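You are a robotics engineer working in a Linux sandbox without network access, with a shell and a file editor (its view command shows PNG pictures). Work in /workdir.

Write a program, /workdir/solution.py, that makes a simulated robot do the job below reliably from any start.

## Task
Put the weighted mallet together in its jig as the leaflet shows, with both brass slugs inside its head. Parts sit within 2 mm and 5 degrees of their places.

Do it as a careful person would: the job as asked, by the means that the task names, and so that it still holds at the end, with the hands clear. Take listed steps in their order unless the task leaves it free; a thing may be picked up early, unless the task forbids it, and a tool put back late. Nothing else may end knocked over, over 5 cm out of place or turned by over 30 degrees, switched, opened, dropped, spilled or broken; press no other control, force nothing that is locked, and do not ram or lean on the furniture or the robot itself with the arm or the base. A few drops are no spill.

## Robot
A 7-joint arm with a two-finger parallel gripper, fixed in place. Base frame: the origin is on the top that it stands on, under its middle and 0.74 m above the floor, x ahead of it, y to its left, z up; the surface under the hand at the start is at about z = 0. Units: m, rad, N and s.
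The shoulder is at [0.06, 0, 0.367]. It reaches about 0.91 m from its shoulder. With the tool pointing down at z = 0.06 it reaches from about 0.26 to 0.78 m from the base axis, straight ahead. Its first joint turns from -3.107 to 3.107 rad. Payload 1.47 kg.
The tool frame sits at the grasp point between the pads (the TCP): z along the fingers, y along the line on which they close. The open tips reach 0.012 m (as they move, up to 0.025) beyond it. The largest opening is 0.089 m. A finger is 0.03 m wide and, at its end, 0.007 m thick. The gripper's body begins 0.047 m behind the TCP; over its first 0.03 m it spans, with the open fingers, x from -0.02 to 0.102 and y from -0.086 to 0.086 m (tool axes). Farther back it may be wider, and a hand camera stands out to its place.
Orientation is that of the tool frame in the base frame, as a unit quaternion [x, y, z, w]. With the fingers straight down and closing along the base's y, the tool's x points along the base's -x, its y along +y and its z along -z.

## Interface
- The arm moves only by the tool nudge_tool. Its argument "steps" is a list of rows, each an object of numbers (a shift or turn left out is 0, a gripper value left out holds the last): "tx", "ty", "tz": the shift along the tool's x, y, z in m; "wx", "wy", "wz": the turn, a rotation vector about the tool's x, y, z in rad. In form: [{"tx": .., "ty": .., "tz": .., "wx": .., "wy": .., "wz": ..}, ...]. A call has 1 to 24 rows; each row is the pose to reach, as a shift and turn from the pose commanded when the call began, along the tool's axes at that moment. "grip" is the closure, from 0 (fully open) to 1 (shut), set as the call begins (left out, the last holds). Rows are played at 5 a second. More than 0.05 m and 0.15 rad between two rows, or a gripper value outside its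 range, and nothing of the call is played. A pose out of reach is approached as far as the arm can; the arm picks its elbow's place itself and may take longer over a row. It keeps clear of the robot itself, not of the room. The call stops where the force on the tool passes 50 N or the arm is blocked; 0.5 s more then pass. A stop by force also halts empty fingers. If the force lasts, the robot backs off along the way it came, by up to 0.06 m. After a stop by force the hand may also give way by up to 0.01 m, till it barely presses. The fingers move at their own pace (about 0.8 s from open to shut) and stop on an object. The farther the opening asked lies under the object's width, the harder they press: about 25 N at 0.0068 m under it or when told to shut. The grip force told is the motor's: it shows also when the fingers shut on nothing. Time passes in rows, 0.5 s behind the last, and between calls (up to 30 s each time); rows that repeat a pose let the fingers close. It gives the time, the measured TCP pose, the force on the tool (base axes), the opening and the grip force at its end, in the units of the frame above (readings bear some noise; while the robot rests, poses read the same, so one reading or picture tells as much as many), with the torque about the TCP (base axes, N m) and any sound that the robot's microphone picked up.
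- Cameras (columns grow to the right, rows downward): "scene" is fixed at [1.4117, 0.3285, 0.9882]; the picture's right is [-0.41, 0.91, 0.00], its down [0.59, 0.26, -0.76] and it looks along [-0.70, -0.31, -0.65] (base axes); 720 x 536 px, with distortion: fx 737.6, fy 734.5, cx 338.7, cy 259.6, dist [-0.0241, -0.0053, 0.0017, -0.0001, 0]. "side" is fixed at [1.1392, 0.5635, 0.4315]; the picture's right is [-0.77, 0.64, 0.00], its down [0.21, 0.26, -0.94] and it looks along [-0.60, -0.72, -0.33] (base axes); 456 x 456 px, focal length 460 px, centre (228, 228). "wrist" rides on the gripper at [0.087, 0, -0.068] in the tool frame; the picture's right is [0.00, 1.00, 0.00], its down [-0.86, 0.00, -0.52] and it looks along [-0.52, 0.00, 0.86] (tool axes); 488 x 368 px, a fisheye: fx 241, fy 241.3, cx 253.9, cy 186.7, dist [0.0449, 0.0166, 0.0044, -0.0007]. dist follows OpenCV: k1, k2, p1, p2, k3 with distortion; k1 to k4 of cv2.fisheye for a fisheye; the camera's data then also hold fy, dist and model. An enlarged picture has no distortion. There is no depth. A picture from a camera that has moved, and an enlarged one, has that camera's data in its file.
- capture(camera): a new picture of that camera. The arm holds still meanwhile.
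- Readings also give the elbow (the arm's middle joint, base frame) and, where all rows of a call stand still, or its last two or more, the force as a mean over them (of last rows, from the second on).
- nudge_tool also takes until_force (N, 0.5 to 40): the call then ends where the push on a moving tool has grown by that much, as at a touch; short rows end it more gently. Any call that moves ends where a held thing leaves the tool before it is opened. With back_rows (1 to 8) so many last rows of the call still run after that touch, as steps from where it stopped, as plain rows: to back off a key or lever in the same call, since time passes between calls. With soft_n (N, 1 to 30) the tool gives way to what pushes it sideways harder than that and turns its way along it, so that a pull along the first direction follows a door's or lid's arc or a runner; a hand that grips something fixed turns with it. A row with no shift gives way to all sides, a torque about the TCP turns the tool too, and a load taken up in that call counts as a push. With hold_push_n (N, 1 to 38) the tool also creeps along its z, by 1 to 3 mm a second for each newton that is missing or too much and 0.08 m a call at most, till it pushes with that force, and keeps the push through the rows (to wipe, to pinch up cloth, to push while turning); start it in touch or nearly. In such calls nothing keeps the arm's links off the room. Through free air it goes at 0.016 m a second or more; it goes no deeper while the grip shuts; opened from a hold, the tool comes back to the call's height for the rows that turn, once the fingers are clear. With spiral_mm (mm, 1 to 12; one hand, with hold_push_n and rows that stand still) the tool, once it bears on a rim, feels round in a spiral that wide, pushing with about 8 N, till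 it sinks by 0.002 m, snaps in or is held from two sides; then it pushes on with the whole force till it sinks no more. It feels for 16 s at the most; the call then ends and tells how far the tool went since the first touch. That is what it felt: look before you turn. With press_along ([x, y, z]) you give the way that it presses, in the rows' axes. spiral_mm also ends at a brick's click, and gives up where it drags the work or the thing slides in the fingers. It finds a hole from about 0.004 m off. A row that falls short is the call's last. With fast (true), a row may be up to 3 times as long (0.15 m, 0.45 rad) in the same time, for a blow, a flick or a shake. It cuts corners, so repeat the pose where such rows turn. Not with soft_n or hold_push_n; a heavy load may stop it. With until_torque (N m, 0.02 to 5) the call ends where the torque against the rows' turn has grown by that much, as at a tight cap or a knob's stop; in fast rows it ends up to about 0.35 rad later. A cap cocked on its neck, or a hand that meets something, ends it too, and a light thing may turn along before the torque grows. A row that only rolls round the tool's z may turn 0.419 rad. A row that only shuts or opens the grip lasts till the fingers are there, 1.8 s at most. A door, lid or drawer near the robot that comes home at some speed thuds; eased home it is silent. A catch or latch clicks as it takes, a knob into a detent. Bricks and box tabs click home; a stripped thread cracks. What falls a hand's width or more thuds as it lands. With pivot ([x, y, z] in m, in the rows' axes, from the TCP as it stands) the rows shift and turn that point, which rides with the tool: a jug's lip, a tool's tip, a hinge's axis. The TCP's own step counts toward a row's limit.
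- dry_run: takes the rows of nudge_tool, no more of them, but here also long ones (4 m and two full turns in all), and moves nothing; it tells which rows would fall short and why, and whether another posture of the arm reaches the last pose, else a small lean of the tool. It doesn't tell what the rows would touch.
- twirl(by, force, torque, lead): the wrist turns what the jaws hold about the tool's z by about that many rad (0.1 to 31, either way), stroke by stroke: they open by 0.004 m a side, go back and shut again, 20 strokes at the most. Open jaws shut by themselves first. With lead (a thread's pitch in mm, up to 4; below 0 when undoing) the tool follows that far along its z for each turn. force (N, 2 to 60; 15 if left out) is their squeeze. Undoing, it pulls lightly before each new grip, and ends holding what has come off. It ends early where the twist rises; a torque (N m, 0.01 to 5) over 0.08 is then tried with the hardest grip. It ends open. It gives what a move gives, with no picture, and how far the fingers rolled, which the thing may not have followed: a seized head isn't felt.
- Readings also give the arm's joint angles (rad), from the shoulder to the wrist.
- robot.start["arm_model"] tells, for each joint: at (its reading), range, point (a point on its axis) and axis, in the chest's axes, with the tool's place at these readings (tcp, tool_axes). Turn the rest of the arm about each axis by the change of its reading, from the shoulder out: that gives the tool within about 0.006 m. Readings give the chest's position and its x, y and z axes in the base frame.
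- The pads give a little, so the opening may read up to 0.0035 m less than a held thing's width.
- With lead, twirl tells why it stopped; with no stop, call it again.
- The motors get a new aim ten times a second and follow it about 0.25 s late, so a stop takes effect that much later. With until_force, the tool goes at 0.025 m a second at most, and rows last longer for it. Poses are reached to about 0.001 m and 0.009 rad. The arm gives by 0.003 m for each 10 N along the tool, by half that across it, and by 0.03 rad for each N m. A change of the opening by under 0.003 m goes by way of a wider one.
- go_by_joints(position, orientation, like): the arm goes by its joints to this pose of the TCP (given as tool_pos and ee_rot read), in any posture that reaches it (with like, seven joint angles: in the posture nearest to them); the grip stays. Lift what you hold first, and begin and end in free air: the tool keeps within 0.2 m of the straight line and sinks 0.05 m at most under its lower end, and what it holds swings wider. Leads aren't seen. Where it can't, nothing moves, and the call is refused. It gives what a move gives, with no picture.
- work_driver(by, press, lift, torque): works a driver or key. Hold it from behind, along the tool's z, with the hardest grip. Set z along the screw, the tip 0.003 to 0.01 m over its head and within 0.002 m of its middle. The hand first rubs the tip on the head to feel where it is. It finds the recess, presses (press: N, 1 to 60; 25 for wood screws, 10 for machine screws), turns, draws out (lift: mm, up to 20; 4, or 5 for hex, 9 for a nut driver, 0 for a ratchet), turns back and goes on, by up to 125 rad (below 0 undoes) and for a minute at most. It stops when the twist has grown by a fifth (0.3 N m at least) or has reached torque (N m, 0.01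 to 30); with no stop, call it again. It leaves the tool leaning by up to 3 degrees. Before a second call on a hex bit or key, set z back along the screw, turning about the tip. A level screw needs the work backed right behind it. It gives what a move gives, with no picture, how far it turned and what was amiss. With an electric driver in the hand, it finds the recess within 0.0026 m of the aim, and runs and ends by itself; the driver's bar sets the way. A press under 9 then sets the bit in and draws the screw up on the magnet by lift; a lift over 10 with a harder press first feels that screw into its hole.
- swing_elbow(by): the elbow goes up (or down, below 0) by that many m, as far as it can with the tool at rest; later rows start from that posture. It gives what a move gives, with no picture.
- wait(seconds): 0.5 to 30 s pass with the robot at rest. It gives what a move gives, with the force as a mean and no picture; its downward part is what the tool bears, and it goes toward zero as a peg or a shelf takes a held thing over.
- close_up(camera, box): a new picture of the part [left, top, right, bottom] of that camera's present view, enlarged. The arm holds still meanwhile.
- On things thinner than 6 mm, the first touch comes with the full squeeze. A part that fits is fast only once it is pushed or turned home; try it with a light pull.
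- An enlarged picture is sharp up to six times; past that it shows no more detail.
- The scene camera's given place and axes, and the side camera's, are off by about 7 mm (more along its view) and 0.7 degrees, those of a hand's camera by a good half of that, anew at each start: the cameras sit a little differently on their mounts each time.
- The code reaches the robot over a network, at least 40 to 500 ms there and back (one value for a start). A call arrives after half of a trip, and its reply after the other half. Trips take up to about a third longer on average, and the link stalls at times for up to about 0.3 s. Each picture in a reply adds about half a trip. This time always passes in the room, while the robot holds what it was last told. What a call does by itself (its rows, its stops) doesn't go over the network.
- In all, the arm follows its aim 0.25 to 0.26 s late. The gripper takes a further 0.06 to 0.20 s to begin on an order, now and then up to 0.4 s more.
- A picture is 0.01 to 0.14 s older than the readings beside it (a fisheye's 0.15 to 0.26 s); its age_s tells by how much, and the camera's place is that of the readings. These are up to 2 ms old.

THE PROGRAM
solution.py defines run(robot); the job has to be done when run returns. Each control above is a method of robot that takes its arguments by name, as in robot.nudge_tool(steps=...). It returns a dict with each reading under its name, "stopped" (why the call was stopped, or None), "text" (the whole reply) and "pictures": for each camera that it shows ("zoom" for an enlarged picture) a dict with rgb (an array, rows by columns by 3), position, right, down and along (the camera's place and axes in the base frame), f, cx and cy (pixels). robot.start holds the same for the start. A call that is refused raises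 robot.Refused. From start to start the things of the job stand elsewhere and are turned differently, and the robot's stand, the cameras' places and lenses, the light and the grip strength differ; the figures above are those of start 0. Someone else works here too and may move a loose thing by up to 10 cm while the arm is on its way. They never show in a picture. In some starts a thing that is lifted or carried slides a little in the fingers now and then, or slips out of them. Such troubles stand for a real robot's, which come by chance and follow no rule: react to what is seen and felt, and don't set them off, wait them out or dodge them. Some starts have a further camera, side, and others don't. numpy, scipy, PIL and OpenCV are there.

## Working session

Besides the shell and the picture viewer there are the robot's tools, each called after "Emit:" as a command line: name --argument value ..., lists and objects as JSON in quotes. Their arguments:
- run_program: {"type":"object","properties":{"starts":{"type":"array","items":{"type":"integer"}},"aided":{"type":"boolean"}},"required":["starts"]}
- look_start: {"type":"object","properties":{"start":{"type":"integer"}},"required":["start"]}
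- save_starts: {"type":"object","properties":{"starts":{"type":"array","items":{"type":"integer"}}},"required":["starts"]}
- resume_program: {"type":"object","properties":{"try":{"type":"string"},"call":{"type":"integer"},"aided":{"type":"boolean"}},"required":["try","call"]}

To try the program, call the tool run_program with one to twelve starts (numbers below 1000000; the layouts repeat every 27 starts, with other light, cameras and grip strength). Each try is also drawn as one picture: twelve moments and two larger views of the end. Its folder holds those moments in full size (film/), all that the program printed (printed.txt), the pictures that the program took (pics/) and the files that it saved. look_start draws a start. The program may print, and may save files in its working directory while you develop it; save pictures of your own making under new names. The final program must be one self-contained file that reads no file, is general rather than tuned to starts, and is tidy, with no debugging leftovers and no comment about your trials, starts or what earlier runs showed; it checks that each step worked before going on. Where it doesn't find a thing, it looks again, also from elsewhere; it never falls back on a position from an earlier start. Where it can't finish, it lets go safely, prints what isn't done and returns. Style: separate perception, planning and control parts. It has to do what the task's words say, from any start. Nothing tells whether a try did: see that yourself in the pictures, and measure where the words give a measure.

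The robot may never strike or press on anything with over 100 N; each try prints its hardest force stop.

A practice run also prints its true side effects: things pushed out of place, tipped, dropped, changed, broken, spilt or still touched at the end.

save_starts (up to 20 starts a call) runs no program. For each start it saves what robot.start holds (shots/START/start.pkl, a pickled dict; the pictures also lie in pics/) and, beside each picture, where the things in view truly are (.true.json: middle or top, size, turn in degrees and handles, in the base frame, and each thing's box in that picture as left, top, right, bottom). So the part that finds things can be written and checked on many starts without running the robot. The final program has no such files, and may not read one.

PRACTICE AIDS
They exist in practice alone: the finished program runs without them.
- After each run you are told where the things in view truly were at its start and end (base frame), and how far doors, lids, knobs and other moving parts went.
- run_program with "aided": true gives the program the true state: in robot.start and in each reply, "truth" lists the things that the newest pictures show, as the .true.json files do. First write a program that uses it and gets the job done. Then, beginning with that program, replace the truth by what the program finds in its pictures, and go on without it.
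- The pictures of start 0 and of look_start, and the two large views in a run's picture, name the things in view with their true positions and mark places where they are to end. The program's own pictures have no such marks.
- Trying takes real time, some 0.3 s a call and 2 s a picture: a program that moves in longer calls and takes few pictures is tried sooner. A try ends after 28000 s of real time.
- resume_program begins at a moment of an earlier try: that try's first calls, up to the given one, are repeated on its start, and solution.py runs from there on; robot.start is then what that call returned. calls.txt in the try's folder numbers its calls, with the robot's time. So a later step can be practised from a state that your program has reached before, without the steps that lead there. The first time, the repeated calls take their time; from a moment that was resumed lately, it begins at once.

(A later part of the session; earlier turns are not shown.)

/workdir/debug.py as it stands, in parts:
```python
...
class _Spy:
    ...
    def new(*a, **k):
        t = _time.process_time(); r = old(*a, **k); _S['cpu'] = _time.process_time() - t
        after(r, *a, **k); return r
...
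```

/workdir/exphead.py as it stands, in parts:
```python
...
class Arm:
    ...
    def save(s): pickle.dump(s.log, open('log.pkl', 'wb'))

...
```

```bash
cd /workdir && cat src/d_finding.py src/e_eyes.py
```

```text
# =============================================================================
# Perception: finding the things
# =============================================================================

ON_LEVEL = np.array([1, 1, 1e-3, 1e-3, 1e-3, 1])     # frees a resting thing to slide and to turn only


def search_level(views, marks, cell, yaws, around, radius):
    """The flat pose at which marked points best show their colours.

    marks are rows of (points on one level, colour, weight); a weight below 0 asks for another colour.
    """
    size = max(np.linalg.norm(points[:, :2], axis=1).max() for points, _, _ in marks)
    half = int(size / cell) + 2
    steps = np.arange(-int(radius / cell) - half, int(radius / cell) + half + 1) * cell
    xs, ys = np.meshgrid(around[0] + steps, around[1] + steps)
    evidence = []
    for points, colour, _ in marks:
        places = np.column_stack([xs.ravel(), ys.ravel(), np.full(xs.size, points[0, 2])])
        votes, voters = np.zeros(xs.size), np.full(xs.size, 0.2)
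        for view in views:
            seen = np.flatnonzero(view.shows(places, bare=True))
            seen = seen[view.shows(places[seen])]
            if len(seen):
                votes[seen] += 2 * view.looks(places[seen], colour) - 1
                voters[seen] += 1
        evidence.append((votes / voters).reshape(xs.shape).astype(np.float32))
    too_far = np.hypot(xs - around[0], ys - around[1]) > radius
    best = (-np.inf, None)
    for yaw in yaws:
        score = np.zeros(xs.shape, np.float32)
        for (points, _, weight), layer in zip(marks, evidence):
            kernel = np.zeros((2 * half + 1, 2 * half + 1), np.float32)
            u, v = np.round(moved(flat_pose(0, 0, 0, yaw), points)[:, :2] / cell).astype(int).T + half
            np.add.at(kernel, (v, u), weight / len(points))
            score += cv2.filter2D(layer, -1, kernel)
        score[too_far] = -np.inf
        top = np.unravel_index(score.argmax(), score.shape)
        if score[top] > best[0]:
            best = (score[top], flat_pose(xs[top], ys[top], 0, yaw))
    return best[1]


def frame_points(x0, x1, y0, y1, level, step):
    """Points along the four sides of a rectangle."""
    xs, ys = (np.linspace(a, b, int((b - a) / step) + 2) for a, b in ((x0, x1), (y0, y1)))
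    return np.vstack([grid(xs, (y0, y1), [level]), grid((x0, x1), ys, [level])])


def find_jig(view):
    """The jig's pose and a score, from the pattern of its blue stops on the grey plate."""
    _, _, sizes, centres = cv2.connectedComponentsWithStats((view.mask('blue') > 0.6).astype(np.uint8))
    largest = [k for k in np.argsort(-sizes[:, 4]) if k and sizes[k, 4] > 12][:25]
    if len(largest) < 2:
        return None, 0.0
    blobs = view.on_level(centres[largest], 0.018)[:, :2]
    pattern = np.vstack([grid((-0.029, 0.029), (-0.0625, 0.0625)), [(0.237, 0)]])
    blue = np.array([box.pose[:3, 3] + Z * box.half[2] for box in STOPS.boxes + STOPS.boxes[-1:] * 3])
    grey = grid(np.linspace(0.06, 0.2, 5), (-0.06, 0, 0.06), [JIG_TOP])
    bench = frame_points(-0.08, 0.29, -0.11, 0.11, 0, 0.05)
    best = (None, 0.0)
    for a, b in itertools.permutations(blobs, 2):
        for p, q in itertools.combinations(pattern, 2):
            if abs(np.linalg.norm(b - a) - np.linalg.norm(q - p)) < 0.015:
                pose = flat_pose(0, 0, 0, np.arctan2(*(b - a)[::-1]) - np.arctan2(*(q - p)[::-1]))
                pose[:2, 3] = (a + b) / 2 - pose[:2, :2] @ (p + q) / 2
                score = np.prod([np.mean(view.looks(moved(pose, points), colour) * view.shows(moved(pose, points)))
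                                 for points, colour in ((blue, 'blue'), (grey, 'grey'), (bench, 'bench'))])
                if score > best[1] and np.linalg.norm(pose[:2, 3] - SHOULDER[:2]) < FARTHEST:
                    best = (pose, score)
    if best[0] is None:
        return best
    fit = fit_outline(STOPS, best[0], [view], 0.02 * ON_LEVEL * (1, 1, 1, 1, 1, 5), reach=0.008)
    return fit.pose, best[1] * fit.support


def find_leaflet(views, jig):
    """The fit of the leaflet: a white board that leans back, with bench before it."""
    marks = []
    for up in (0.01, 0.1, 0.2, 0.29):
        marks.append((moved(BOARD_POSE, grid(np.linspace(-0.195, 0.195, 14), [up], [0])), 'paper', 1))
        marks.append((moved(BOARD_POSE, grid((-0.235, 0.235), [up], [0])), 'paper', -0.5))
    marks.append((moved(BOARD_POSE, grid(np.linspace(-0.19, 0.19, 14), [0.335], [0])), 'paper', -1))
    marks.append((grid(np.linspace(-0.19, 0.19, 14), [-0.12], [0]), 'bench', 2))
    fit = Fit(search_level(views, marks, 0.0125, np.arange(0, 360, 5) * DEG, jig[:3, 3], 0.6))
    for reach in (0.025, 0.012):
        fit = fit_outline(LEAFLET, fit.pose, views, 0.02 * ON_LEVEL * (1, 1, 1, 1, 1, 4), reach=reach)
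    return fit


def find_wall(views, leaflet):
    """The foot of the wooden wall behind the leaflet, as a pose with y into the wall; or None."""
    along = np.linspace(-0.9, 0.9, 37)
    marks = np.vstack([grid(along, [-0.03], [0]), grid(along, [0], (0.02, 0.07))])
    poses = np.array([leaflet @ flat_pose(0, back, 0, yaw * DEG)
                      for back in np.arange(0.09, 0.33, 0.012) for yaw in np.arange(-24, 25, 1.5)])
    points = (marks @ poses[:, :3, :3].swapaxes(1, 2) + poses[:, None, :3, 3]).reshape(-1, 3)
    total = np.zeros(len(poses))
    for view in views:
        seen = view.shows(points, LEAFLET.boxes_at(leaflet))
        bench, wood = ((view.looks(points, colour) * seen).reshape(len(poses), -1) for colour in ('bench', 'maple'))
        total += (bench[:, :len(along)] * wood[:, len(along):].reshape(len(poses), len(along), 2).min(2)).sum(1)
    return poses[total.argmax()] if total.max() > 3 else None


def nearest_wall(leaflet):
    """As near as the wall can be: just behind the leaflet, but leaving the robot room."""
    return leaflet @ flat_pose(0, max(0.11, moved(inverse(leaflet), SHOULDER)[1] + 0.22), 0)


@dataclass
class Blob:
    """A patch of one colour in a view."""
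    mask: np.ndarray
    place: np.ndarray       # on the bench
    area: float             # across the line of sight


def colour_in(view, shape):
    """The colour that a shape has in a view; small as it is in a wide one, brass pales."""
    return 'yellowish' if shape is SLUG and not view.is_enlarged else shape.colour


def unexplained(view, shape, world, but=()):
    """The pixels that have the shape's colour and belong to nothing known."""
    mask = (view.mask(colour_in(view, shape)) > 0.55).astype(np.uint8)
    known = [thing for thing in world.things(but) if thing.shape.colour in (shape.colour, 'maple', 'brass')]
    mask[view.silhouette([box.grown(thing.doubt + 0.001).corners() for thing in known for box in thing.boxes()
                          if view.shows(box.pose[:3, 3], border=-150, bare=True)[0]])] = 0
    mask = cv2.morphologyEx(mask, cv2.MORPH_OPEN, np.ones((3, 3), np.uint8))
    return without_strips(view, mask, 0.013) if shape is HANDLE else mask


def without_strips(view, mask, width):
    """The mask without what is narrower than that, as the bench's wooden edge is."""
    pixels = grid(np.linspace(0, view.height, 16), np.linspace(0, view.width, 16))[:, ::-1]
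    distances = np.linalg.norm(view.on_level(pixels, 0) - view.eye, axis=1).reshape(16, 16)
    radius = cv2.resize(width / 2 * view.focal[0] / distances, mask.shape[::-1])
    is_thin = cv2.distanceTransform(mask, cv2.DIST_L2, 3) <= radius
    return mask * (cv2.distanceTransform(is_thin.astype(np.uint8), cv2.DIST_L2, 3) < 1.5 * radius + 1)


def blobs_in(view, shape, world, but=(), least=0.25):
    """The unexplained patches of about the shape's size, or down to the least share of its smallest face."""
    _, labels, sizes, _ = cv2.connectedComponentsWithStats(unexplained(view, shape, world, but), connectivity=4)
    faces, found = np.prod(shape.size) / shape.size, []
    for k in np.flatnonzero(sizes[1:, 4] > 10) + 1:
        pixels = np.argwhere(labels == k)[::sizes[k, 4] // 200 + 1, ::-1]
        place = np.median(view.on_level(pixels, shape.size.min() / 2), 0)
        area = sizes[k, 4] * (np.linalg.norm(place - view.eye) / view.focal[0]) ** 2
        if (least * faces.min() < area < 1.8 * np.linalg.norm(faces) and world.is_workplace(place)
                and view.shows(place, world.backdrop())[0]):
            found.append(Blob(ndimage.binary_fill_holes(labels == k), place, area))
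    return found


def overlap(view, shape, pose, blob, blinds=None):
    """Shared area over joint area of a blob and a shape's silhouette, leaving out what is hidden."""
    drawn = view.silhouette([moved(pose, shape.corners[piece]) for piece in shape.pieces])
    extra = np.argwhere(drawn & ~blob.mask)[:, ::-1]
    missed = len(extra)
    if missed and blinds is not None:
        some = extra[::max(missed // 200, 1)]
        missed *= 0.3 + 0.7 * np.mean(view.shows(view.on_level(some, pose[2, 3]), blinds, border=-1))
    return np.count_nonzero(drawn & blob.mask) / (np.count_nonzero(blob.mask) + missed)


def match_blob(view, shape, blob, world, but=()):
    """The resting pose of the shape that suits a blob best, and a score from 0 to 1."""
    pixels = np.argwhere(blob.mask)[:, ::-1]
    blinds, options = world.blinds(but), []
    for number, rest in enumerate(shape.rests):
        level = world.floor_under(blob.place) - shape.lowest(pose_of(rotation=rest))
        points = view.on_level(pixels[::max(len(pixels) // 400, 1)], level)[:, :2].astype(np.float32)
        middle, _, angle = cv2.minAreaRect(points)
        yaws = angle + np.arange(0, 360 if shape is HANDLE else 180, 90 if shape.size.max() > 0.1 else 15)
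        poses = [flat_pose(*middle, level, yaw * DEG) @ pose_of(rotation=rest)
                 for yaw in ([0] if shape.is_round and not number else yaws)]
        poses.sort(key=lambda pose: -overlap(view, shape, pose, blob))
        if shape is CORE:
            poses[1] = nudged(poses[0], np.r_[0, 0, 0, Z * np.pi / 2])
        for pose in poses[:2 if shape in (CORE, HANDLE) else 1]:
            if overlap(view, shape, pose, blob, blinds) > 0.35:
                fit = fit_resting(shape, pose, [view], 0.008, blinds)
                score = 0.75 * overlap(view, shape, fit.pose, blob, blinds) + 0.25 * fit.support
                options.append((fit.pose, score - 0.03 * (number > 0)))
    return max(options, key=lambda option: option[1], default=(None, 0.0))


def fit_resting(shape, guess, views, reach, blinds):
    """Fits a thing that rests on its support."""
    spin = 1e-3 if shape.is_round and abs(guess[2, 2]) > 0.7 else 15
    return fit_outline(shape, guess, views, 0.02 * ON_LEVEL * (1, 1, 1, 1, 1, spin), blinds=blinds, reach=reach)


def stands_free(view, shape, place, world):
    """Whether there is bench or jig round a place, as there is round a part of this job."""
    ring = circle(min(shape.size.max() / 2 + 0.03, 0.09), 0) + np.r_[place[:2], 0]
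    ring = ring[view.shows(ring, world.blinds())]
    on_jig = np.array([world.floor_under(point) > 0 for point in ring])
    return len(ring) > 4 and np.mean((view.looks(ring, 'bench') > 0.5) | on_jig) > 0.55


def spot_rack(view, world):
    """A rough pose of the rack, a grey bar under something like a dowel; or None."""
    top = grid(np.linspace(-0.078, 0.078, 9), (-0.015, 0.015), [0.011])
    around = frame_points(-0.105, 0.105, -0.044, 0.044, 0, 0.035)
    frames = np.array([flat_pose(0, 0, 0.011, yaw) @ pose_of(-slot[:3, 3] * X)
                       for yaw in np.arange(0, 360, 6) * DEG for slot in RACK_SLOTS[:2]])
    offsets = np.vstack([top, around]) @ frames[:, :3, :3].swapaxes(1, 2) + frames[:, None, :3, 3]
    best, highest = None, 0.4
    for blob in blobs_in(view, DOWEL, world):
        foot = view.on_level(np.argwhere(blob.mask)[:, ::-1].mean(0), 0.042)[0] * (1, 1, 0)
        points = (offsets + foot).reshape(-1, 3)
        seen = view.shows(points, world.backdrop() + world.fixtures()).reshape(len(frames), -1)
        grey, wood, bench = (view.looks(points, colour).reshape(seen.shape) for colour in ('grey', 'maple', 'bench'))
        values = np.c_[np.maximum(grey, 0.7 * wood)[:, :len(top)], bench[:, len(top):]]
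        values = np.where(seen, values, 0.55)
        scores = values[:, :len(top)].mean(1) ** 2 * values[:, len(top):].mean(1)
        if scores.max() > highest:
            best, highest = shifted(frames[scores.argmax()], foot), scores.max()
    return best


def presence(view, shape, pose, blinds):
    """The share of a thing's visible part that has its colour, and the share of it that is visible."""
    points = moved(pose, shape.inside)
    seen = view.shows(points, blinds)
    colour = 'gleaming' if shape is SLUG else shape.colour
    return (np.mean(view.looks(points[seen], colour) > 0.4) if seen.any() else 0.0), seen.mean()


def solve_mount(sightings, jig):
    """The error of the hand camera's mount and the jig's pose, from fits of the jig in several views.

    A sighting holds the camera's given pose, the pose that was taken for it, and the fit.
    """
    seen, weights = [], []
    for _, taken, fit in sightings:
        swing = np.eye(6)
        swing[:3, 3:] = np.cross(np.eye(3), taken[:3, 3] - fit.pose[:3, 3])
        noise = swing @ np.diag([3e-4] * 3 + [1e-3] * 3) ** 2 @ swing.T
        covariance = np.linalg.inv(fit.information + np.eye(6)) + noise
        seen.append(inverse(taken) @ fit.pose)
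        weights.append(np.linalg.cholesky(np.linalg.inv(covariance)).T)

    def poses(values):
        return nudged(np.eye(4), values[:6]), nudged(jig, np.r_[values[6:8], -jig[2, 3], 0, 0, values[8]])

    def misses(values):
        mount, place = poses(values)
        return np.concatenate([weight @ twist_to(place, given @ mount @ local)
                               for (given, _, _), local, weight in zip(sightings, seen, weights)]
                              + [values[:6] / ([0.005] * 3 + [0.008] * 3)])

    solution = least_squares(misses, np.zeros(9), x_scale=1e-3, loss='soft_l1', f_scale=2)
    spread = np.sqrt(np.diag(np.linalg.inv(solution.jac.T @ solution.jac)))
    return *poses(solution.x), np.linalg.norm(spread[6:8])


def fit_between_pads(shape, guess, axes, views, blinds):
    """Fits a part that lies nearly as guessed between the pads; axes are the tool's."""
    return fit_outline(shape, guess, views, np.array([0.002, 0.0008, 0.002, 0.01, 0.04, 0.01]), axes, blinds, 0.005)


def fit_seated(shape, seat, views, world):
    """The pose of the part that sits at this seat in the jig, or None if there is none or it isn't home."""
    blinds = world.blinds()
    if shape is SLUG:
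        return seat if is_slug_flush(seat, views[0], world) else None
    spread = {DOWEL: (0.0005, 0.0005, 0.01, 0.02, 0.02, 1e-4),
              HANDLE: (0.002, 0.002, 0.0003, 0.003, 0.003, 0.03)}.get(shape, (0.002, 0.002, 0.005, 0.04, 0.04, 0.03))
    fit = fit_outline(shape, seat, views, np.array(spread), blinds=blinds, reach=0.004)
    is_plain = fit.count > 15 and fit.support > 0.6 and presence(views[0], shape, fit.pose, blinds)[0] > 0.6
< truncated lines 275-376 >
...place)
    spread = np.r_[np.full(3, 0.002 + 0.03 * shape.size.max()), np.full(3, 0.25)]
    starts = np.array([pose_of(middle, turn(Z * yaw) @ rest)
                       for yaw in np.arange(0, 360, 3) * DEG for rest in shape.rests])
    starts = np.concatenate([scattered(starts, random.normal(size=(len(starts), 6)) * spread * (1, 1, 1, tilt, tilt, 0))
                             for tilt in (0, 0, 0.5, 0.5, 1, 1, 2, 2, 3)])
    solids = [box for box in blinds if box.distance(middle) < radius]
    poses = seek_poses(shape, starts, evidence, spread, solids=solids)
    if shape is CORE:
        poses.append(poses[0] @ flat_pose(0, 0, 0, np.pi / 2))
    fit = max((fit_outline(shape, pose, views, 2 * spread, blinds=blinds, reach=0.005) for pose in poses),
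              key=lambda option: option.support * min(option.count / 60, 1))
    if shape.is_round:
        axis = fit.pose[:3, 2]
        level = unit(np.cross(Z + 1e-6 * X, axis))
        fit.pose = pose_of(fit.pose[:3, 3], np.column_stack([np.cross(level, axis), level, axis]))
    flat = pose_of(fit.pose[:3, 3], swing_between(fit.pose[:3, :3] @ upmost_axis(fit.pose), Z) @ fit.pose[:3, :3])
    flat = shifted(flat, Z * (world.floor_under(flat[:3, 3]) - shape.lowest(flat)))
    is_flat = is_near(flat, fit.pose, 0.002, 0.02 + 0.002 / shape.size.max())
    return fit_resting(shape, flat, views, 0.002, blinds) if is_flat else fit
# =============================================================================
# Perception: using the cameras and keeping the world up to date
# =============================================================================

class Eyes:
    """Takes pictures and enters what they show into the world. It never moves the arm."""

    def __init__(self, robot, arm, kinematics, world):
        self.robot, self.arm, self.kinematics, self.world = robot, arm, kinematics, world
        self.mount, self.mount_doubt = np.eye(4), 0.012
        self.sightings = []
        self.tints = {}
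        self.first = {camera: self._view(camera, picture) for camera, picture in robot.start['pictures'].items()}
        self.overviews = list(self.first.values())

    # ---- pictures

    def _view(self, camera, picture, is_enlarged=False):
        """A view from a picture. A camera's first few wide pictures tell its colour cast."""
        given = self.arm.pose @ CAMERA_MOUNT
        _, centres, radii = self.kinematics.link_balls(self.arm.joints)
        blinds = STAND + [Box(pose_of(centre), np.zeros(3), 0.85 * radius) for centre, radius in zip(centres[0], radii)]
        blinds += [box.at(self.arm.pose) for box in hand_blinds(self.arm.opening)]
        if camera == 'wrist':
            view = View(picture, given @ self.mount @ inverse(given), blinds, self.mount_doubt)
        else:
            view = View(picture, np.eye(4), [box.grown(0.01) for box in blinds], 0.025)
        if not is_enlarged and len(self.tints.setdefault(camera, [])) < 5:
            self.tints[camera].append(view.bench_tint())
        view.camera, view.is_enlarged = camera, is_enlarged
        view.balance(np.median(self.tints[camera], 0))
        return view

    def wide(self, camera='wrist'):
        return self._view(camera, self.robot.capture(camera=camera)['pictures'][camera])

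    def corrected(self, view):
        """A wide view of the hand's camera, set right by what is now known of its mount."""
        view.pose, view.doubt = view.given_pose @ self.mount, self.mount_doubt
        return view

    def close(self, points, camera='wrist', margin=0.008):
        """An enlarged view of these points, or None if they are outside the camera's picture."""
        lens = copy.copy(self.first[camera])
        if camera == 'wrist':
            lens.pose = self.arm.pose @ CAMERA_MOUNT @ self.mount
        size = np.array([lens.width, lens.height])
        pixels = lens.project(points)
        low, high = np.clip(pixels.min(0), 0, size), np.clip(pixels.max(0), 0, size)
        if np.any(high - low < 1):
            return None
        half = np.max(high - low) / 2 + margin * lens.focal[0] / np.linalg.norm(points.mean(0) - lens.eye)
        half = np.minimum(max(half, 36), size / 2)
        middle = np.clip((low + high) / 2, half, size - half)
        box = [int(value) for value in np.r_[middle - half, middle + half]]
        return self._view(camera, self.robot.close_up(camera=camera, box=box)['pictures']['zoom'], is_enlarged=True)

    # ---- the jig and its surroundings

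    def spot_jig(self, views):
        pose, score = max((find_jig(view) for view in views), key=lambda found: found[1])
        if score > 0.3:
            self.world.jig = pose
        return score > 0.3

    def spot_backdrop(self, views):
        """Enters wall and leaflet; tells whether the leaflet's outline was plain to see."""
        near = [view for view in views if view.doubt < 0.01]
        fit = find_leaflet(near if len(near) > 2 else views, self.world.jig)
        is_plain = fit.count > 60 and fit.support > 0.4
        if is_plain or self.world.leaflet is None:
            wall = find_wall(views, fit.pose) if is_plain else None
            self.world.leaflet, self.world.wall = fit.pose, nearest_wall(fit.pose) if wall is None else wall
        return is_plain

    def sight_jig(self, wide):
        """Measures the jig from the present pose, and from all such views the hand camera's mount."""
        guess = self.world.jig
        if not self.sightings:
            found, score = find_jig(wide)
            guess = found if score > 0.3 else guess
        corners = moved(guess, STOPS.corners)
        views = [wide] + list(filter(None, [self.close(corners[:-8], margin=0.02)]))
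        blinds = self.world.backdrop() + [box for thing in self.world.things() for box in thing.boxes()]
        guess = fit_resting(STOPS, guess, views, 0.004 + self.mount_doubt, blinds).pose
        fit = fit_outline(STOPS, guess, views, [0.02] * 3 + [0.05] * 3, blinds=blinds, reach=0.004)
        if fit.count < 80 or fit.support < 0.5:
            return False
        self.sightings.append((wide.given_pose, wide.pose, fit))
        self.mount, self.world.jig, doubt = solve_mount(self.sightings, self.world.jig)
        self.mount_doubt = min(2.5 * doubt, 0.012)
        return True

    def is_bench(self, points):
        """At which of these points the overviews showed bench."""
        return sum((2 * view.looks(points, 'bench') - 1) * view.shows(points, self.world.backdrop())
                   for view in self.overviews) > 0

    def bench_points(self):
        """Points just over the bench and the jig, all over the part of it where the job's things may lie."""
        steps = np.arange(-0.88, 0.89, 0.04)
        points = np.array([point for point in grid(steps, steps, [0]) + SHOULDER * (1, 1, 0)
                           if self.world.is_workplace(point)])
        is_bench = self.is_bench(points)
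        points = points[np.linalg.norm(points[:, None] - points[is_bench], axis=2).min(1) < 0.06] + Z * 0.016
        return points[np.min([box.distance(points) for box in STAND + self.world.backdrop()], axis=0) > 0.02]

    # ---- the loose things

    def scan(self, view):
        """Checks the known things against a wide view, and enters those that it newly shows."""
        world = self.world
        for thing in filter(None, [world.rack] + world.loose):
            if view.camera == 'wrist' and not self._is_still_there(thing, view):
                world.forget(thing)
        wanted = [shape for shape in (CHEEK, CORE, HANDLE, SLUG, DOWEL)
                  if world.missing(shape) and not (world.fallen and world.fallen.shape is shape)]
        if DOWEL in wanted:
            self._enter_dowels(view)
        for shape in wanted:
            if shape is not DOWEL:
                self._enter_parts(shape, view)

    def _is_still_there(self, thing, view):
        """Whether the view leaves a thing standing, if not quite where it was; it is moved if it shows it better."""
        distance = np.linalg.norm(thing.position - view.eye)
        blinds, doubt = self.world.blinds(but=[thing]), view.doubt + 0.006 * distance
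        share, seen = presence(view, thing.shape, thing.pose, blinds)
        if thing.shape.size.min() * view.focal[0] / distance < 9 or seen < 0.4:
            return True
        if share > 0.8 and (doubt > thing.doubt or len(self.world.companions(thing)) > 1):
            return True
        fit = fit_resting(thing.shape, thing.pose, [view], 0.005 + thing.doubt + view.doubt, blinds)
        if presence(view, thing.shape, fit.pose, blinds)[0] < 0.6:
            return False
        if fit.support > 0.5 and thing is not self.world.rack:
            thing.pose, thing.doubt = fit.pose, doubt
        return True

    def _enter_dowels(self, view):
        """Finds the rack if need be, and the dowels that stand in it."""
        world = self.world
        pose = world.rack.pose if world.rack else spot_rack(view, world)
        if pose is None or not view.shows(pose[:3, 3], world.backdrop())[0]:
            return
        rack = world.rack or Thing(RACK, pose, 0.01)
        slots = [slot for slot in RACK_SLOTS if all(gap(pose @ slot, thing.pose)[0] > 0.02 for thing in world.loose)]
        if world.rack and not any(presence(view, DOWEL, pose @ slot, rack.boxes())[0] > 0.3 for slot in slots):
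            return
        close = self.close(moved(pose, np.vstack([RACK.corners, RACK.corners + Z * 0.04])), view.camera, 0.02)
        if close is None:
            return
        dowels = [box for slot in RACK_SLOTS for box in DOWEL.boxes_at(pose @ slot)]
        fit = fit_resting(RACK, pose, [close], 0.012, world.blinds(but=[rack]) + dowels)
        if fit.count < 20 or fit.support < 0.35:
            return
        rack.pose, rack.doubt = fit.pose, view.doubt + 0.006 * np.linalg.norm(rack.position - view.eye)
        for slot in slots:
            blinds = world.blinds(but=[rack]) + rack.boxes()
            fit = fit_resting(DOWEL, rack.pose @ slot, [close], 0.006, blinds)
            share, seen = presence(close, DOWEL, fit.pose, blinds)
            if share > 0.7 and seen > 0.4 and gap(fit.pose, rack.pose @ slot)[0] < 0.008 and world.missing(DOWEL):
                world.rack = rack
                world.loose.append(Thing(DOWEL, fit.pose, rack.doubt))

    def _enter_parts(self, shape, view):
        world = self.world
        blobs = [blob for blob in blobs_in(view, shape, world) if stands_free(view, shape, blob.place, world)]
        for blob in sorted(blobs, key=lambda blob: np.linalg.norm(blob.place - view.eye))[:6]:
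            if not world.missing(shape):
                break
            if np.count_nonzero(blob.mask) > 400 and match_blob(view, shape, blob, world)[1] < 0.45:
                continue
            outline = np.argwhere(blob.mask & ~ndimage.binary_erosion(blob.mask))[:, ::-1]
            close = self.close(view.on_level(outline, blob.place[2]), view.camera, 0.015)
            pose, score = self._best_match(shape, close, blob.place)
            if score > 0.72:
                world.loose.append(Thing(shape, pose, view.doubt + 0.004 * np.linalg.norm(blob.place - view.eye)))

    def _best_match(self, shape, view, place, but=()):
        blobs = [] if view is None else blobs_in(view, shape, self.world, but)
        return max((match_blob(view, shape, blob, self.world, but) for blob in blobs
                    if np.linalg.norm((blob.place - place)[:2]) < 0.015 + shape.size.max() / 3),
                   key=lambda match: match[1], default=(None, 0.0))

    def measure(self, thing, wide):
        """Takes a loose part's exact pose from close by; tells whether that worked."""
        shape, blinds = thing.shape, self.world.blinds(but=[thing])
        close = self.close(moved(thing.pose, shape.corners), margin=0.012)
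        if close is None:
            return False
        views = [close, wide] if shape.size.max() > 0.1 else [close]
        fit = fit_resting(shape, thing.pose, views, 0.004 + thing.doubt, blinds)
        if fit.support < 0.7 and not self.world.is_racked(thing):
            pose, score = self._best_match(shape, views[-1], thing.position, but=[thing])
            if score > 0.6:
                fit = max(fit, fit_resting(shape, pose, views, 0.004, blinds), key=lambda option: option.support)
        if fit.count < 20 or fit.support < 0.5 or presence(close, shape, fit.pose, blinds)[0] < 0.7:
            share, seen = presence(close, shape, thing.pose, blinds)
            return thing.doubt <= self.mount_doubt and (share > 0.85 or seen < 0.2)
        by = fit.pose[:3, 3] - thing.position
        for other in self.world.companions(thing):
            other.pose, other.doubt = shifted(other.pose, by), min(other.doubt, 0.002)
        thing.pose, thing.doubt = fit.pose, self.mount_doubt
        return True

    def suspects(self, shape, wide):
        """The places at which a wide view shows something of the shape's colour that is not known."""
        blobs = blobs_in(wide, shape, self.world, least=0.15)
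        return [blob.place for blob in sorted(blobs, key=lambda blob: -blob.area)
                if stands_free(wide, shape, blob.place, self.world)]

    def around(self, shape, place):
        """An enlarged view of all that a part lying about this place can cover."""
        reach = shape.size.max() / 2 + 0.02
        return self.close(place + np.vstack([circle(reach, 0), circle(reach, 0.05)]))

    def fallen(self, shape, place, views):
        """The part that lies about this place, however tilted; or None."""
        fit = fit_fallen(shape, place, views, self.world)
        shares, seen = np.array([presence(view, shape, fit.pose, self.world.blinds()) for view in views]).T
        if fit.count < 50 or fit.support < 0.55 or shares @ seen < 0.7 * seen.sum() or shape.lowest(fit.pose) < -0.0025:
            return None
        return Thing(shape, fit.pose, self.mount_doubt)

    # ---- parts in the hand and in the jig

    def _views_of(self, shape, pose):
        close = self.close(moved(pose, shape.corners), margin=0.012)
        return [] if close is None else [close, self.wide()] if shape.size.max() > 0.1 else [close]

    def held(self, shape, in_hand):
        """The pose in the tool's frame of the part that is held about so, or None if it isn't to be made out."""
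        tool = self.arm.pose
        views = self._views_of(shape, tool @ in_hand)
        if not views:
            return None
        fit = fit_held(shape, tool @ in_hand, tool[:3, :3], views, self.world)
        return inverse(tool) @ fit.pose if fit.count >= 20 and fit.support > 0.45 else None

    def seated(self, shape, seat):
        """The pose of the part that sits at this seat in the jig, or None if there is none or it isn't home."""
        views = self._views_of(shape, seat)
        return fit_seated(shape, seat, views, self.world) if views else None
```

```bash
cd /workdir && python3 -c "
from PIL import Image
d='runs/034_start66/pics/'
n=['000_scene','000_side','400_side','401_zoom','412_wrist','413_zoom']
ims=[Image.open(d+x+'.png').convert('RGB') for x in n]
W=Image.new('RGB',(1800,1000))
for i,im in enumerate(ims):
    im.thumbnail((600,500)); W.paste(im,((i%3)*600,(i//3)*500))
W.save('v/tv.png')"
```

```text
(no output)
```

View /workdir/v/tv.png

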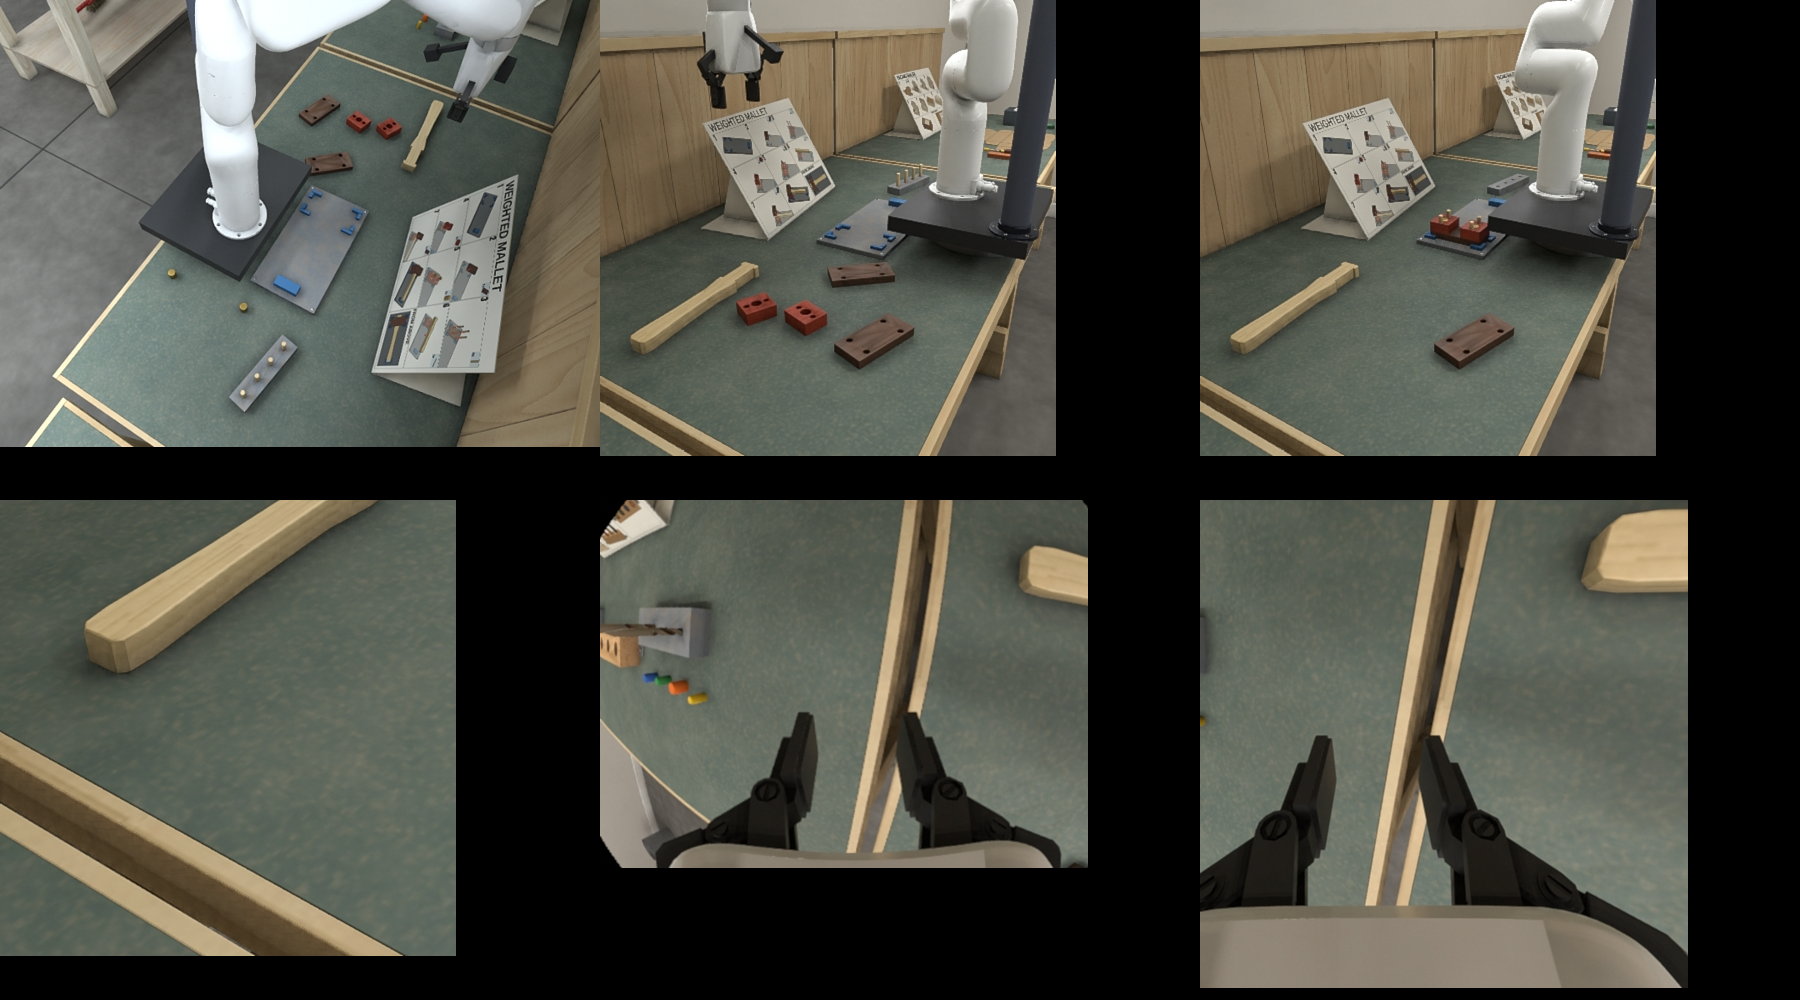

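```bash
cd /workdir && cat show.sh; cat sum.sh; for d in runs/03[0-4]_* runs/02[5-9]_*; do ./show.sh $(basename $d) 200 | awk -v d=$d '/ measure /{m=$0} / take /{print d, $4, m} /did not close/{print d, "NOCLOSE", m}' ; done > /tmp/meas.txt; for s in cheek core handle slug dowel NOCLOSE; do echo $s; grep " $s " /tmp/meas.txt | awk '{print $8}' | sort -n | head -12 | tr '\n' ' '; grep -c " $s " /tmp/meas.txt; done; grep NOCLOSE /tmp/meas.txt; grep " handle " /tmp/meas.txt | sort -k8 -n | head -8
```

```text
#!/bin/bash
sed 's/array//g; s/nudge_tool stopped in //; s/: the force on the tool changed by as much as was asked; the commanded pose now lies on the row.s line, as far along as the tool got//; s/; the commanded pose is now the measured one//; s/[][(),'"'"']//g; s/  */ /g' runs/$1/dbg.txt | cut -c1-${2:-170}
#!/bin/bash
# short summary of runs: sum.sh 016
for d in $(ls -d runs/$1_start* | sort -t t -k3 -n); do n=$(basename $d); echo "== $n  stops $(grep -c '   stop' $d/dbg.txt) helds $(grep -c '  held' $d/dbg.txt) None $(grep -c 'held.*None' $d/dbg.txt) refused $(grep -c REFUSED $d/dbg.txt) $(grep 'end real' $d/dbg.txt)"; ./show.sh $n ${2:-140} | grep -E '!!|CRASH|DROP|detour|fallen|seated handle' | grep -v 'put together' | head -${3:-12}; done
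cheek
0.77 0.88 0.88 0.88 0.88 0.90 0.91 0.92 0.92 0.93 0.95 0.96 30
core
0.89 0.93 0.96 0.97 0.98 0.98 0.98 0.98 0.98 0.99 0.99 0.99 28
handle
0.43 0.74 0.85 0.93 0.96 0.97 0.97 0.97 0.98 0.98 0.98 0.99 24
slug
0.63 0.69 0.70 0.70 0.70 0.71 0.71 0.71 0.71 0.72 0.72 0.72 30
dowel
0.39 0.40 0.87 0.88 0.95 0.96 0.97 0.97 0.97 0.97 0.97 0.99 53
NOCLOSE
0.51 0.74 0.96 0.98 4
runs/034_start16 NOCLOSE 295 415s measure True sup 0.74 n 113 e 0.6 0.1 -0.5
runs/034_start32 NOCLOSE 237 303s measure True sup 0.98 n 368 e 0.7 -0.3 -0. 
runs/034_start54 NOCLOSE 239 352s measure True sup 0.96 n 119 e 0.1 0.5 -0.5
runs/034_start66 NOCLOSE 368 663s measure True sup 0.51 n 122 e -154. 228.2 0. 
runs/030_start36 handle 53 565s measure False sup 0.43 n 248 e 2.9 42.9 -6. 
runs/034_start65 handle 401 577s measure True sup 0.74 n 269 e -0.5 -0.2 0. 
runs/034_start65 handle 396 569s measure True sup 0.85 n 262 e -0.6 -0.1 0. 
runs/032_start36 handle 143 718s measure True sup 0.93 n 256 e -0.1 0.2 0. 
runs/030_start36 handle 135 746s measure True sup 0.96 n 251 e 0.2 0.6 -0.6
runs/028_start36 handle 492 1437s measure True sup 0.97 n 254 e 0.2 0.7 0. 
runs/034_start16 handle 341 482s measure True sup 0.97 n 254 e 1. 0.6 0. 
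runs/034_start61 handle 382 580s measure True sup 0.97 n 264 e 0.5 0.5 0. sed: can't read runs/031_start36/dbg.txt: No such file or directory
sed: can't read runs/025_start36/dbg.txt: No such file or directory
sed: can't read runs/026_start14/dbg.txt: No such file or directory
```

```bash
cd /workdir && cat src/h_control.py
```

```text
# =============================================================================
# Control
# =============================================================================

ROWS_PER_CALL = 24
ENTRY_GAP = 0.006       # a part is lined up this far above the point where it goes in
OVERTRAVEL = 0.0012     # a push aims this far beyond a part's seat
ENGAGED = 0.006         # a part that is in this deep is never pulled out again: it would take others along
PUSH_OFFSETS = 0.0012 * np.array([(0, 0), (0, 0), (0, 1), (0, -1), (1, 0), (-1, 0)])


class OutOfReach(Trouble):
    """The arm can't go there."""


class Arm:
    """Moves the arm and the fingers. Every move is taken from the measured pose."""

    def __init__(self, robot):
        self.robot = robot
        self._read(robot.start)

    def _read(self, reply):
        self.pose = pose_of(reply['tool_pos'], Rotation.from_quat(reply['ee_rot']).as_matrix())
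        self.joints = np.array(reply['joint angles'])
        self.opening = reply['gripper_width']
        self.force = np.array(reply.get('mean force', reply['ft_force']))
        self.stopped = reply['stopped']

    def _call(self, control, **arguments):
        try:
            self._read(getattr(self.robot, control)(**arguments))
        except self.robot.Refused as refusal:
            raise OutOfReach(f'the robot refused a move ({refusal})') from None

    def _rows(self, poses):
        twists = [twist_to(np.eye(4), inverse(self.pose) @ pose) for pose in poses]
        return [dict(zip(('tx', 'ty', 'tz', 'wx', 'wy', 'wz'), map(float, twist))) for twist in twists]

    def _steps(self, corners, step):
        poses = []
        for a, b in zip([self.pose] + corners, corners):
            distance, angle = gap(a, b)
            count = int(max(distance / step, angle / 0.1)) + 1
            poses += [nudged(a, twist_to(a, b) * (k + 1) / count) for k in range(count)]
        return poses

    def can_follow(self, corners):
        return 'would fall short' not in self.robot.dry_run(steps=self._rows(corners))

    def glide(self, corners, step=0.02, **options):
        """Goes along straight lines through the poses; tells whether it got to the last without a stop."""
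        poses = self._steps(list(corners), step)
        poses.append(poses[-1])
        for first in range(0, len(poses), ROWS_PER_CALL):
            some = poses[first:first + ROWS_PER_CALL]
            self._call('nudge_tool', steps=self._rows(some), **options)
            if self.stopped:
                return False
            if not is_near(self.pose, some[-1], 0.007, 0.07):
                raise OutOfReach('the arm fell short of its aim')
        return True

    def go_by_joints(self, pose, joints):
        self._call('go_by_joints', position=pose[:3, 3].tolist(), like=joints.tolist(),
                   orientation=Rotation.from_matrix(pose[:3, :3]).as_quat().tolist())

    def spiral_down(self, force):
        """Feels round for a gap under what is held, and pushes it in with that force."""
        self._call('nudge_tool', steps=[{'tz': 0.0}] * 3, hold_push_n=force, spiral_mm=5,
                   press_along=(-self.pose[2, :3]).tolist())

    def set_opening(self, opening):
        """Opens the fingers that wide; with 0 they grip as hard as they can."""
        self._call('nudge_tool', steps=[{'tz': 0.0}], grip=float(np.clip(1 - opening / FULL_OPENING, 0, 1)))

    def rest(self):
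        self._call('wait', seconds=0.5)

    def holds(self, width):
        return max(width - 0.0055, 0.004) < self.opening < width + 0.004


@dataclass
class Load:
    """A part in the hand."""
    shape: Shape
    pose: np.ndarray        # in the tool's frame
    width: float

    def hold(self):
        return Hold(inverse(self.pose), self.width, RELEASE_PLAY)


class Hand:
    """Gets about, takes parts and puts them down, and notices when one leaves the fingers."""

    def __init__(self, arm, eyes, planner, world):
        self.arm, self.eyes, self.planner, self.world = arm, eyes, planner, world
        self.load = None
        self.way_out = []       # poses that lead back up from where the hand is at work

    # ---- getting about

    def balls(self):
        """What the hand takes up, with its load."""
        hand = hand_balls(self.arm.opening)
        return np.vstack([hand, part_balls(self.load.shape, self.load.pose)]) if self.load else hand

    def travel(self, pose, joints):
        route = self.planner.route(self.arm.joints, joints, self.balls())
        if route is None:
            raise OutOfReach('there is no free way')
        for posture in self.planner.stages(self.arm.joints, route)[:-1]:
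            self._go(posture)
        self._go(joints, pose)
        self.arm.rest()
        self.check_load()

    def _go(self, joints, pose=None, halvings=3):
        """Goes one stage; if the robot refuses it, in two halves."""
        try:
            self.arm.go_by_joints(self.planner.kinematics.forward(joints)[0][0] if pose is None else pose, joints)
        except OutOfReach:
            if not halvings:
                raise
            self._go((self.arm.joints + joints) / 2, None, halvings - 1)
            self._go(joints, pose, halvings - 1)
        self._check_move()

    def move(self, poses, step=0.012):
        self.arm.glide(poses, step)
        self._check_move()

    def feel(self, pose, step, force):
        """Goes towards the pose till it meets that force; tells whether it got there."""
        arrived = self.arm.glide([pose], step, until_force=force)
        self.check_load()
        return arrived

    def back_out(self):
        """Goes back up to where the hand can travel."""
        ahead = [pose for pose in self.way_out if pose[2, 3] > self.arm.pose[2, 3] + 0.002]
        if ahead:
            self.move(ahead)
        self.way_out = []

    def _check_move(self):
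        self.check_load()
        if self.arm.stopped:
            raise Trouble(f'the arm was stopped ({self.arm.stopped})')

    def check_load(self):
        if self.load and not self.arm.holds(self.load.width):
            shape = self.load.shape
            self.world.fallen, self.load = Thing(shape, self.arm.pose @ self.load.pose), None
            raise Trouble(f'the {shape.name} has left the fingers')

    # ---- taking a part

    def take(self, thing, pick):
        """Picks a part up; False if that has to be planned anew. A way that has failed is not tried again."""
        try:
            return self._take(thing, pick)
        finally:
            if not self.load:
                self.planner.barred.append(pick.path[2])

    def _take(self, thing, pick):
        self.arm.set_opening(pick.hold.opening)
        self._come_to(pick)
        wide = self.eyes.wide()
        self.eyes.scan(wide)
        if thing not in self.world.loose or not self.eyes.measure(thing, wide):
            self.world.forget(thing)
            return False
        pick = self.planner.access(thing.shape, self.planner.berth_of(thing), pick.hold,
                                   Room.of(self.world, but=[thing]), self.arm.joints)
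        if pick and not is_near(pick.path[0], self.arm.pose, 0.035, 0.3):
            self._come_to(pick)
        if not pick or not self._can_follow(pick):
            return False
        self._grasp(thing, pick)
        return True

    def _come_to(self, access):
        try:
            self.travel(access.path[0], access.joints)
        except OutOfReach:
            self.planner.barred.append(access.path[2])
            raise

    def _can_follow(self, access):
        works = self.arm.can_follow(access.path)
        if not works:
            self.planner.barred.append(access.path[2])
        return works

    def _grasp(self, thing, pick):
        arm, hold, (hover, entry, grasp) = self.arm, pick.hold, pick.path
        self.move([hover], 0.02)
        self.way_out = [entry, hover]
        if not (self.feel(entry, 0.006, 4) and self.feel(grasp, 0.005, 4)) and gap(arm.pose, grasp)[0] > 0.0015:
            self.world.forget(thing)
            raise Trouble(f'the fingers met something on their way to the {thing.shape.name}')
        in_hand = inverse(arm.pose) @ pick.part
        arm.set_opening(0)
        if not arm.holds(hold.width):
            arm.set_opening(hold.opening)
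            self.world.forget(thing)
            raise Trouble(f'the fingers did not close on the {thing.shape.name}')
        self.world.loose.remove(thing)
        self.load = Load(thing.shape, squared(in_hand, hold), hold.width)
        self._leave(pick)

    def _leave(self, access):
        """Leaves a berth by the way that was planned, taken from where the hand is."""
        self.way_out = [shifted(self.arm.pose, pose[:3, 3] - access.path[2, :3, 3]) for pose in access.path[1::-1]]
        self.back_out()

    # ---- putting a part down

    def access_to(self, berth):
        """The way to bring the load to the berth as it is held, or None."""
        return self.planner.access(self.load.shape, berth, self.load.hold(), Room.of(self.world), self.arm.joints)

    def see_load(self):
        """Measures how the load sits in the fingers. A rod can only slide along itself, which does no harm."""
        pose = None if self.load.shape.is_round else self.eyes.held(self.load.shape, self.load.pose)
        if pose is not None:
            self.load.pose = pose

    def bring(self, berth):
        """Carries the load to hover over the berth; gives the access, or None if it can't get there as it is held."""
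        for _ in range(4):
            place, planned = self.access_to(berth), self.load.pose
            if not place:
                return None
            self._come_to(place)
            self.see_load()
            if is_near(planned, self.load.pose, 0.003, 0.06) and self._can_follow(place):
                self.way_out = list(place.path[1::-1])
                return place
        return None

    def tool_for(self, pose):
        """The tool's pose that puts the load at this one."""
        return self.load.shape.nearest_turn(pose, self.arm.pose @ self.load.pose) @ inverse(self.load.pose)

    def let_go(self, place, slide=0.0):
        """Opens the fingers, draws them back along themselves by the slide, and leaves."""
        self.arm.set_opening(self.load.hold().opening)
        self.load = None
        if slide:
            self.move([self.arm.pose @ pose_of(-Z * slide)], 0.004)
        self._leave(place)

    def put_down(self, spot, drop=0.0):
        """Lays the load on the bench, letting go that far over it; tells whether it could get there."""
        berth = Berth(shifted(spot.pose, Z * drop))
        shape, place = self.load.shape, self.bring(berth)
        if place:
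            self.move([self.tool_for(shifted(berth.pose, Z * berth.rise))])
            self.feel(self.tool_for(shifted(berth.pose, -Z * 0.002)), 0.002, 3)
            (self.world.gone if spot.is_tipped else self.world.loose).append(Thing(shape, spot.pose, 0.004))
            self.let_go(place, 0.028 * spot.is_tipped)
        return place is not None

    def lay_aside(self):
        """Lays the load on a free spot of the bench; failing that, sets it down gently where the hand is."""
        thing = Thing(self.load.shape, self.arm.pose @ self.load.pose)
        for rest in thing.shape.rests:
            spots = list(itertools.islice(self.planner.free_spots(thing, rest, self.eyes.is_bench), 40))
            if any(self.put_down(spot, drop) for drop in (0, 0.005) for spot in spots):
                return
        self.way_out = [self.arm.pose]
        self.feel(shifted(self.arm.pose, -Z * (thing.shape.lowest(self.arm.pose @ self.load.pose) + 0.002)), 0.003, 3)
        self.arm.set_opening(self.load.hold().opening)
        self.world.fallen, self.load = thing, None
        self.back_out()

    def insert(self, step, berth):
        """Puts the load into its berth in the jig; tells whether it went in as it is held."""
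        place = self.bring(berth)
        if not place:
            return False
        push_in = self._lever_in if step.shape is HANDLE else self._push_in
        if push_in(step, berth):
            if not step.shape.is_round:
                self._centre(berth)
            self.let_go(place)
            return True
        self.back_out()
        return False

    def _line_up(self, berth):
        self.move([self.tool_for(shifted(berth.pose, Z * berth.rise))])
        self.see_load()

    def _rise_to(self, level):
        self.move([shifted(self.arm.pose, Z * (level - self.arm.pose[2, 3]))])

    def _push_in(self, step, berth):
        """Lowers a part onto its dowels or into its hole; where it catches, it is tried again a little aside."""
        for offset in PUSH_OFFSETS:
            self._line_up(berth)
            home = self.tool_for(berth.pose @ flat_pose(*offset, 0))
            self.move([shifted(home, Z * berth.rise)])
            self.feel(shifted(home, -Z * OVERTRAVEL * (not step.drop)), 0.002, step.force)
            self.see_load()
            if self._height_over(berth) < max(step.depth - ENGAGED, 0.004):
                return True
            self._rise_to(home[2, 3] + berth.rise)
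        return False

    def _lever_in(self, step, berth):
        """Lowers the handle's neck between the cores.

        A neck that catches turns the handle in the fingers till its tail is on the jig's rest. From then
        on the push bears on the neck, which can feel for the gap, and the hand's height tells how far in it is.
        """
        self._line_up(berth)
        home = self.tool_for(berth.pose)
        in_level = home[2, 3] + 0.0025
        for _ in range(3):
            self.move([shifted(home, Z * berth.rise)])
            self.feel(shifted(home, -Z * OVERTRAVEL), 0.002, step.force)
            if self.arm.pose[2, 3] > in_level:
                self.arm.spiral_down(step.force)
                self.check_load()
            if self.arm.pose[2, 3] <= in_level:
                self.see_load()
                return True
            self._rise_to(home[2, 3] + berth.rise)
        self.see_load()
        return False

    def _centre(self, berth):
        """Slides the load to the middle of the play that its seat leaves it."""
        for _ in range(5):
            if np.hypot(*twist_to(self.arm.pose, self.tool_for(berth.pose))[:2]) > 0.0006:
                self.feel(self.tool_for(berth.pose), 0.002, 6)

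    def _height_over(self, berth):
        """How far the load's highest corner is above the place that it has at the berth."""
        shape = self.load.shape
        pose = shape.nearest_turn(self.arm.pose @ self.load.pose, berth.pose)
        return np.max(moved(pose, shape.corners)[:, 2] - moved(berth.pose, shape.corners)[:, 2])


def squared(in_hand, hold):
    """A part's pose in the tool's frame, once the pads have centred it and turned it flat to them."""
    if not hold.is_square:
        return in_hand
    planned = inverse(hold.pose)
    return nudged(planned, twist_to(planned, in_hand) * (1, 0, 1, 0, 1, 0))
```

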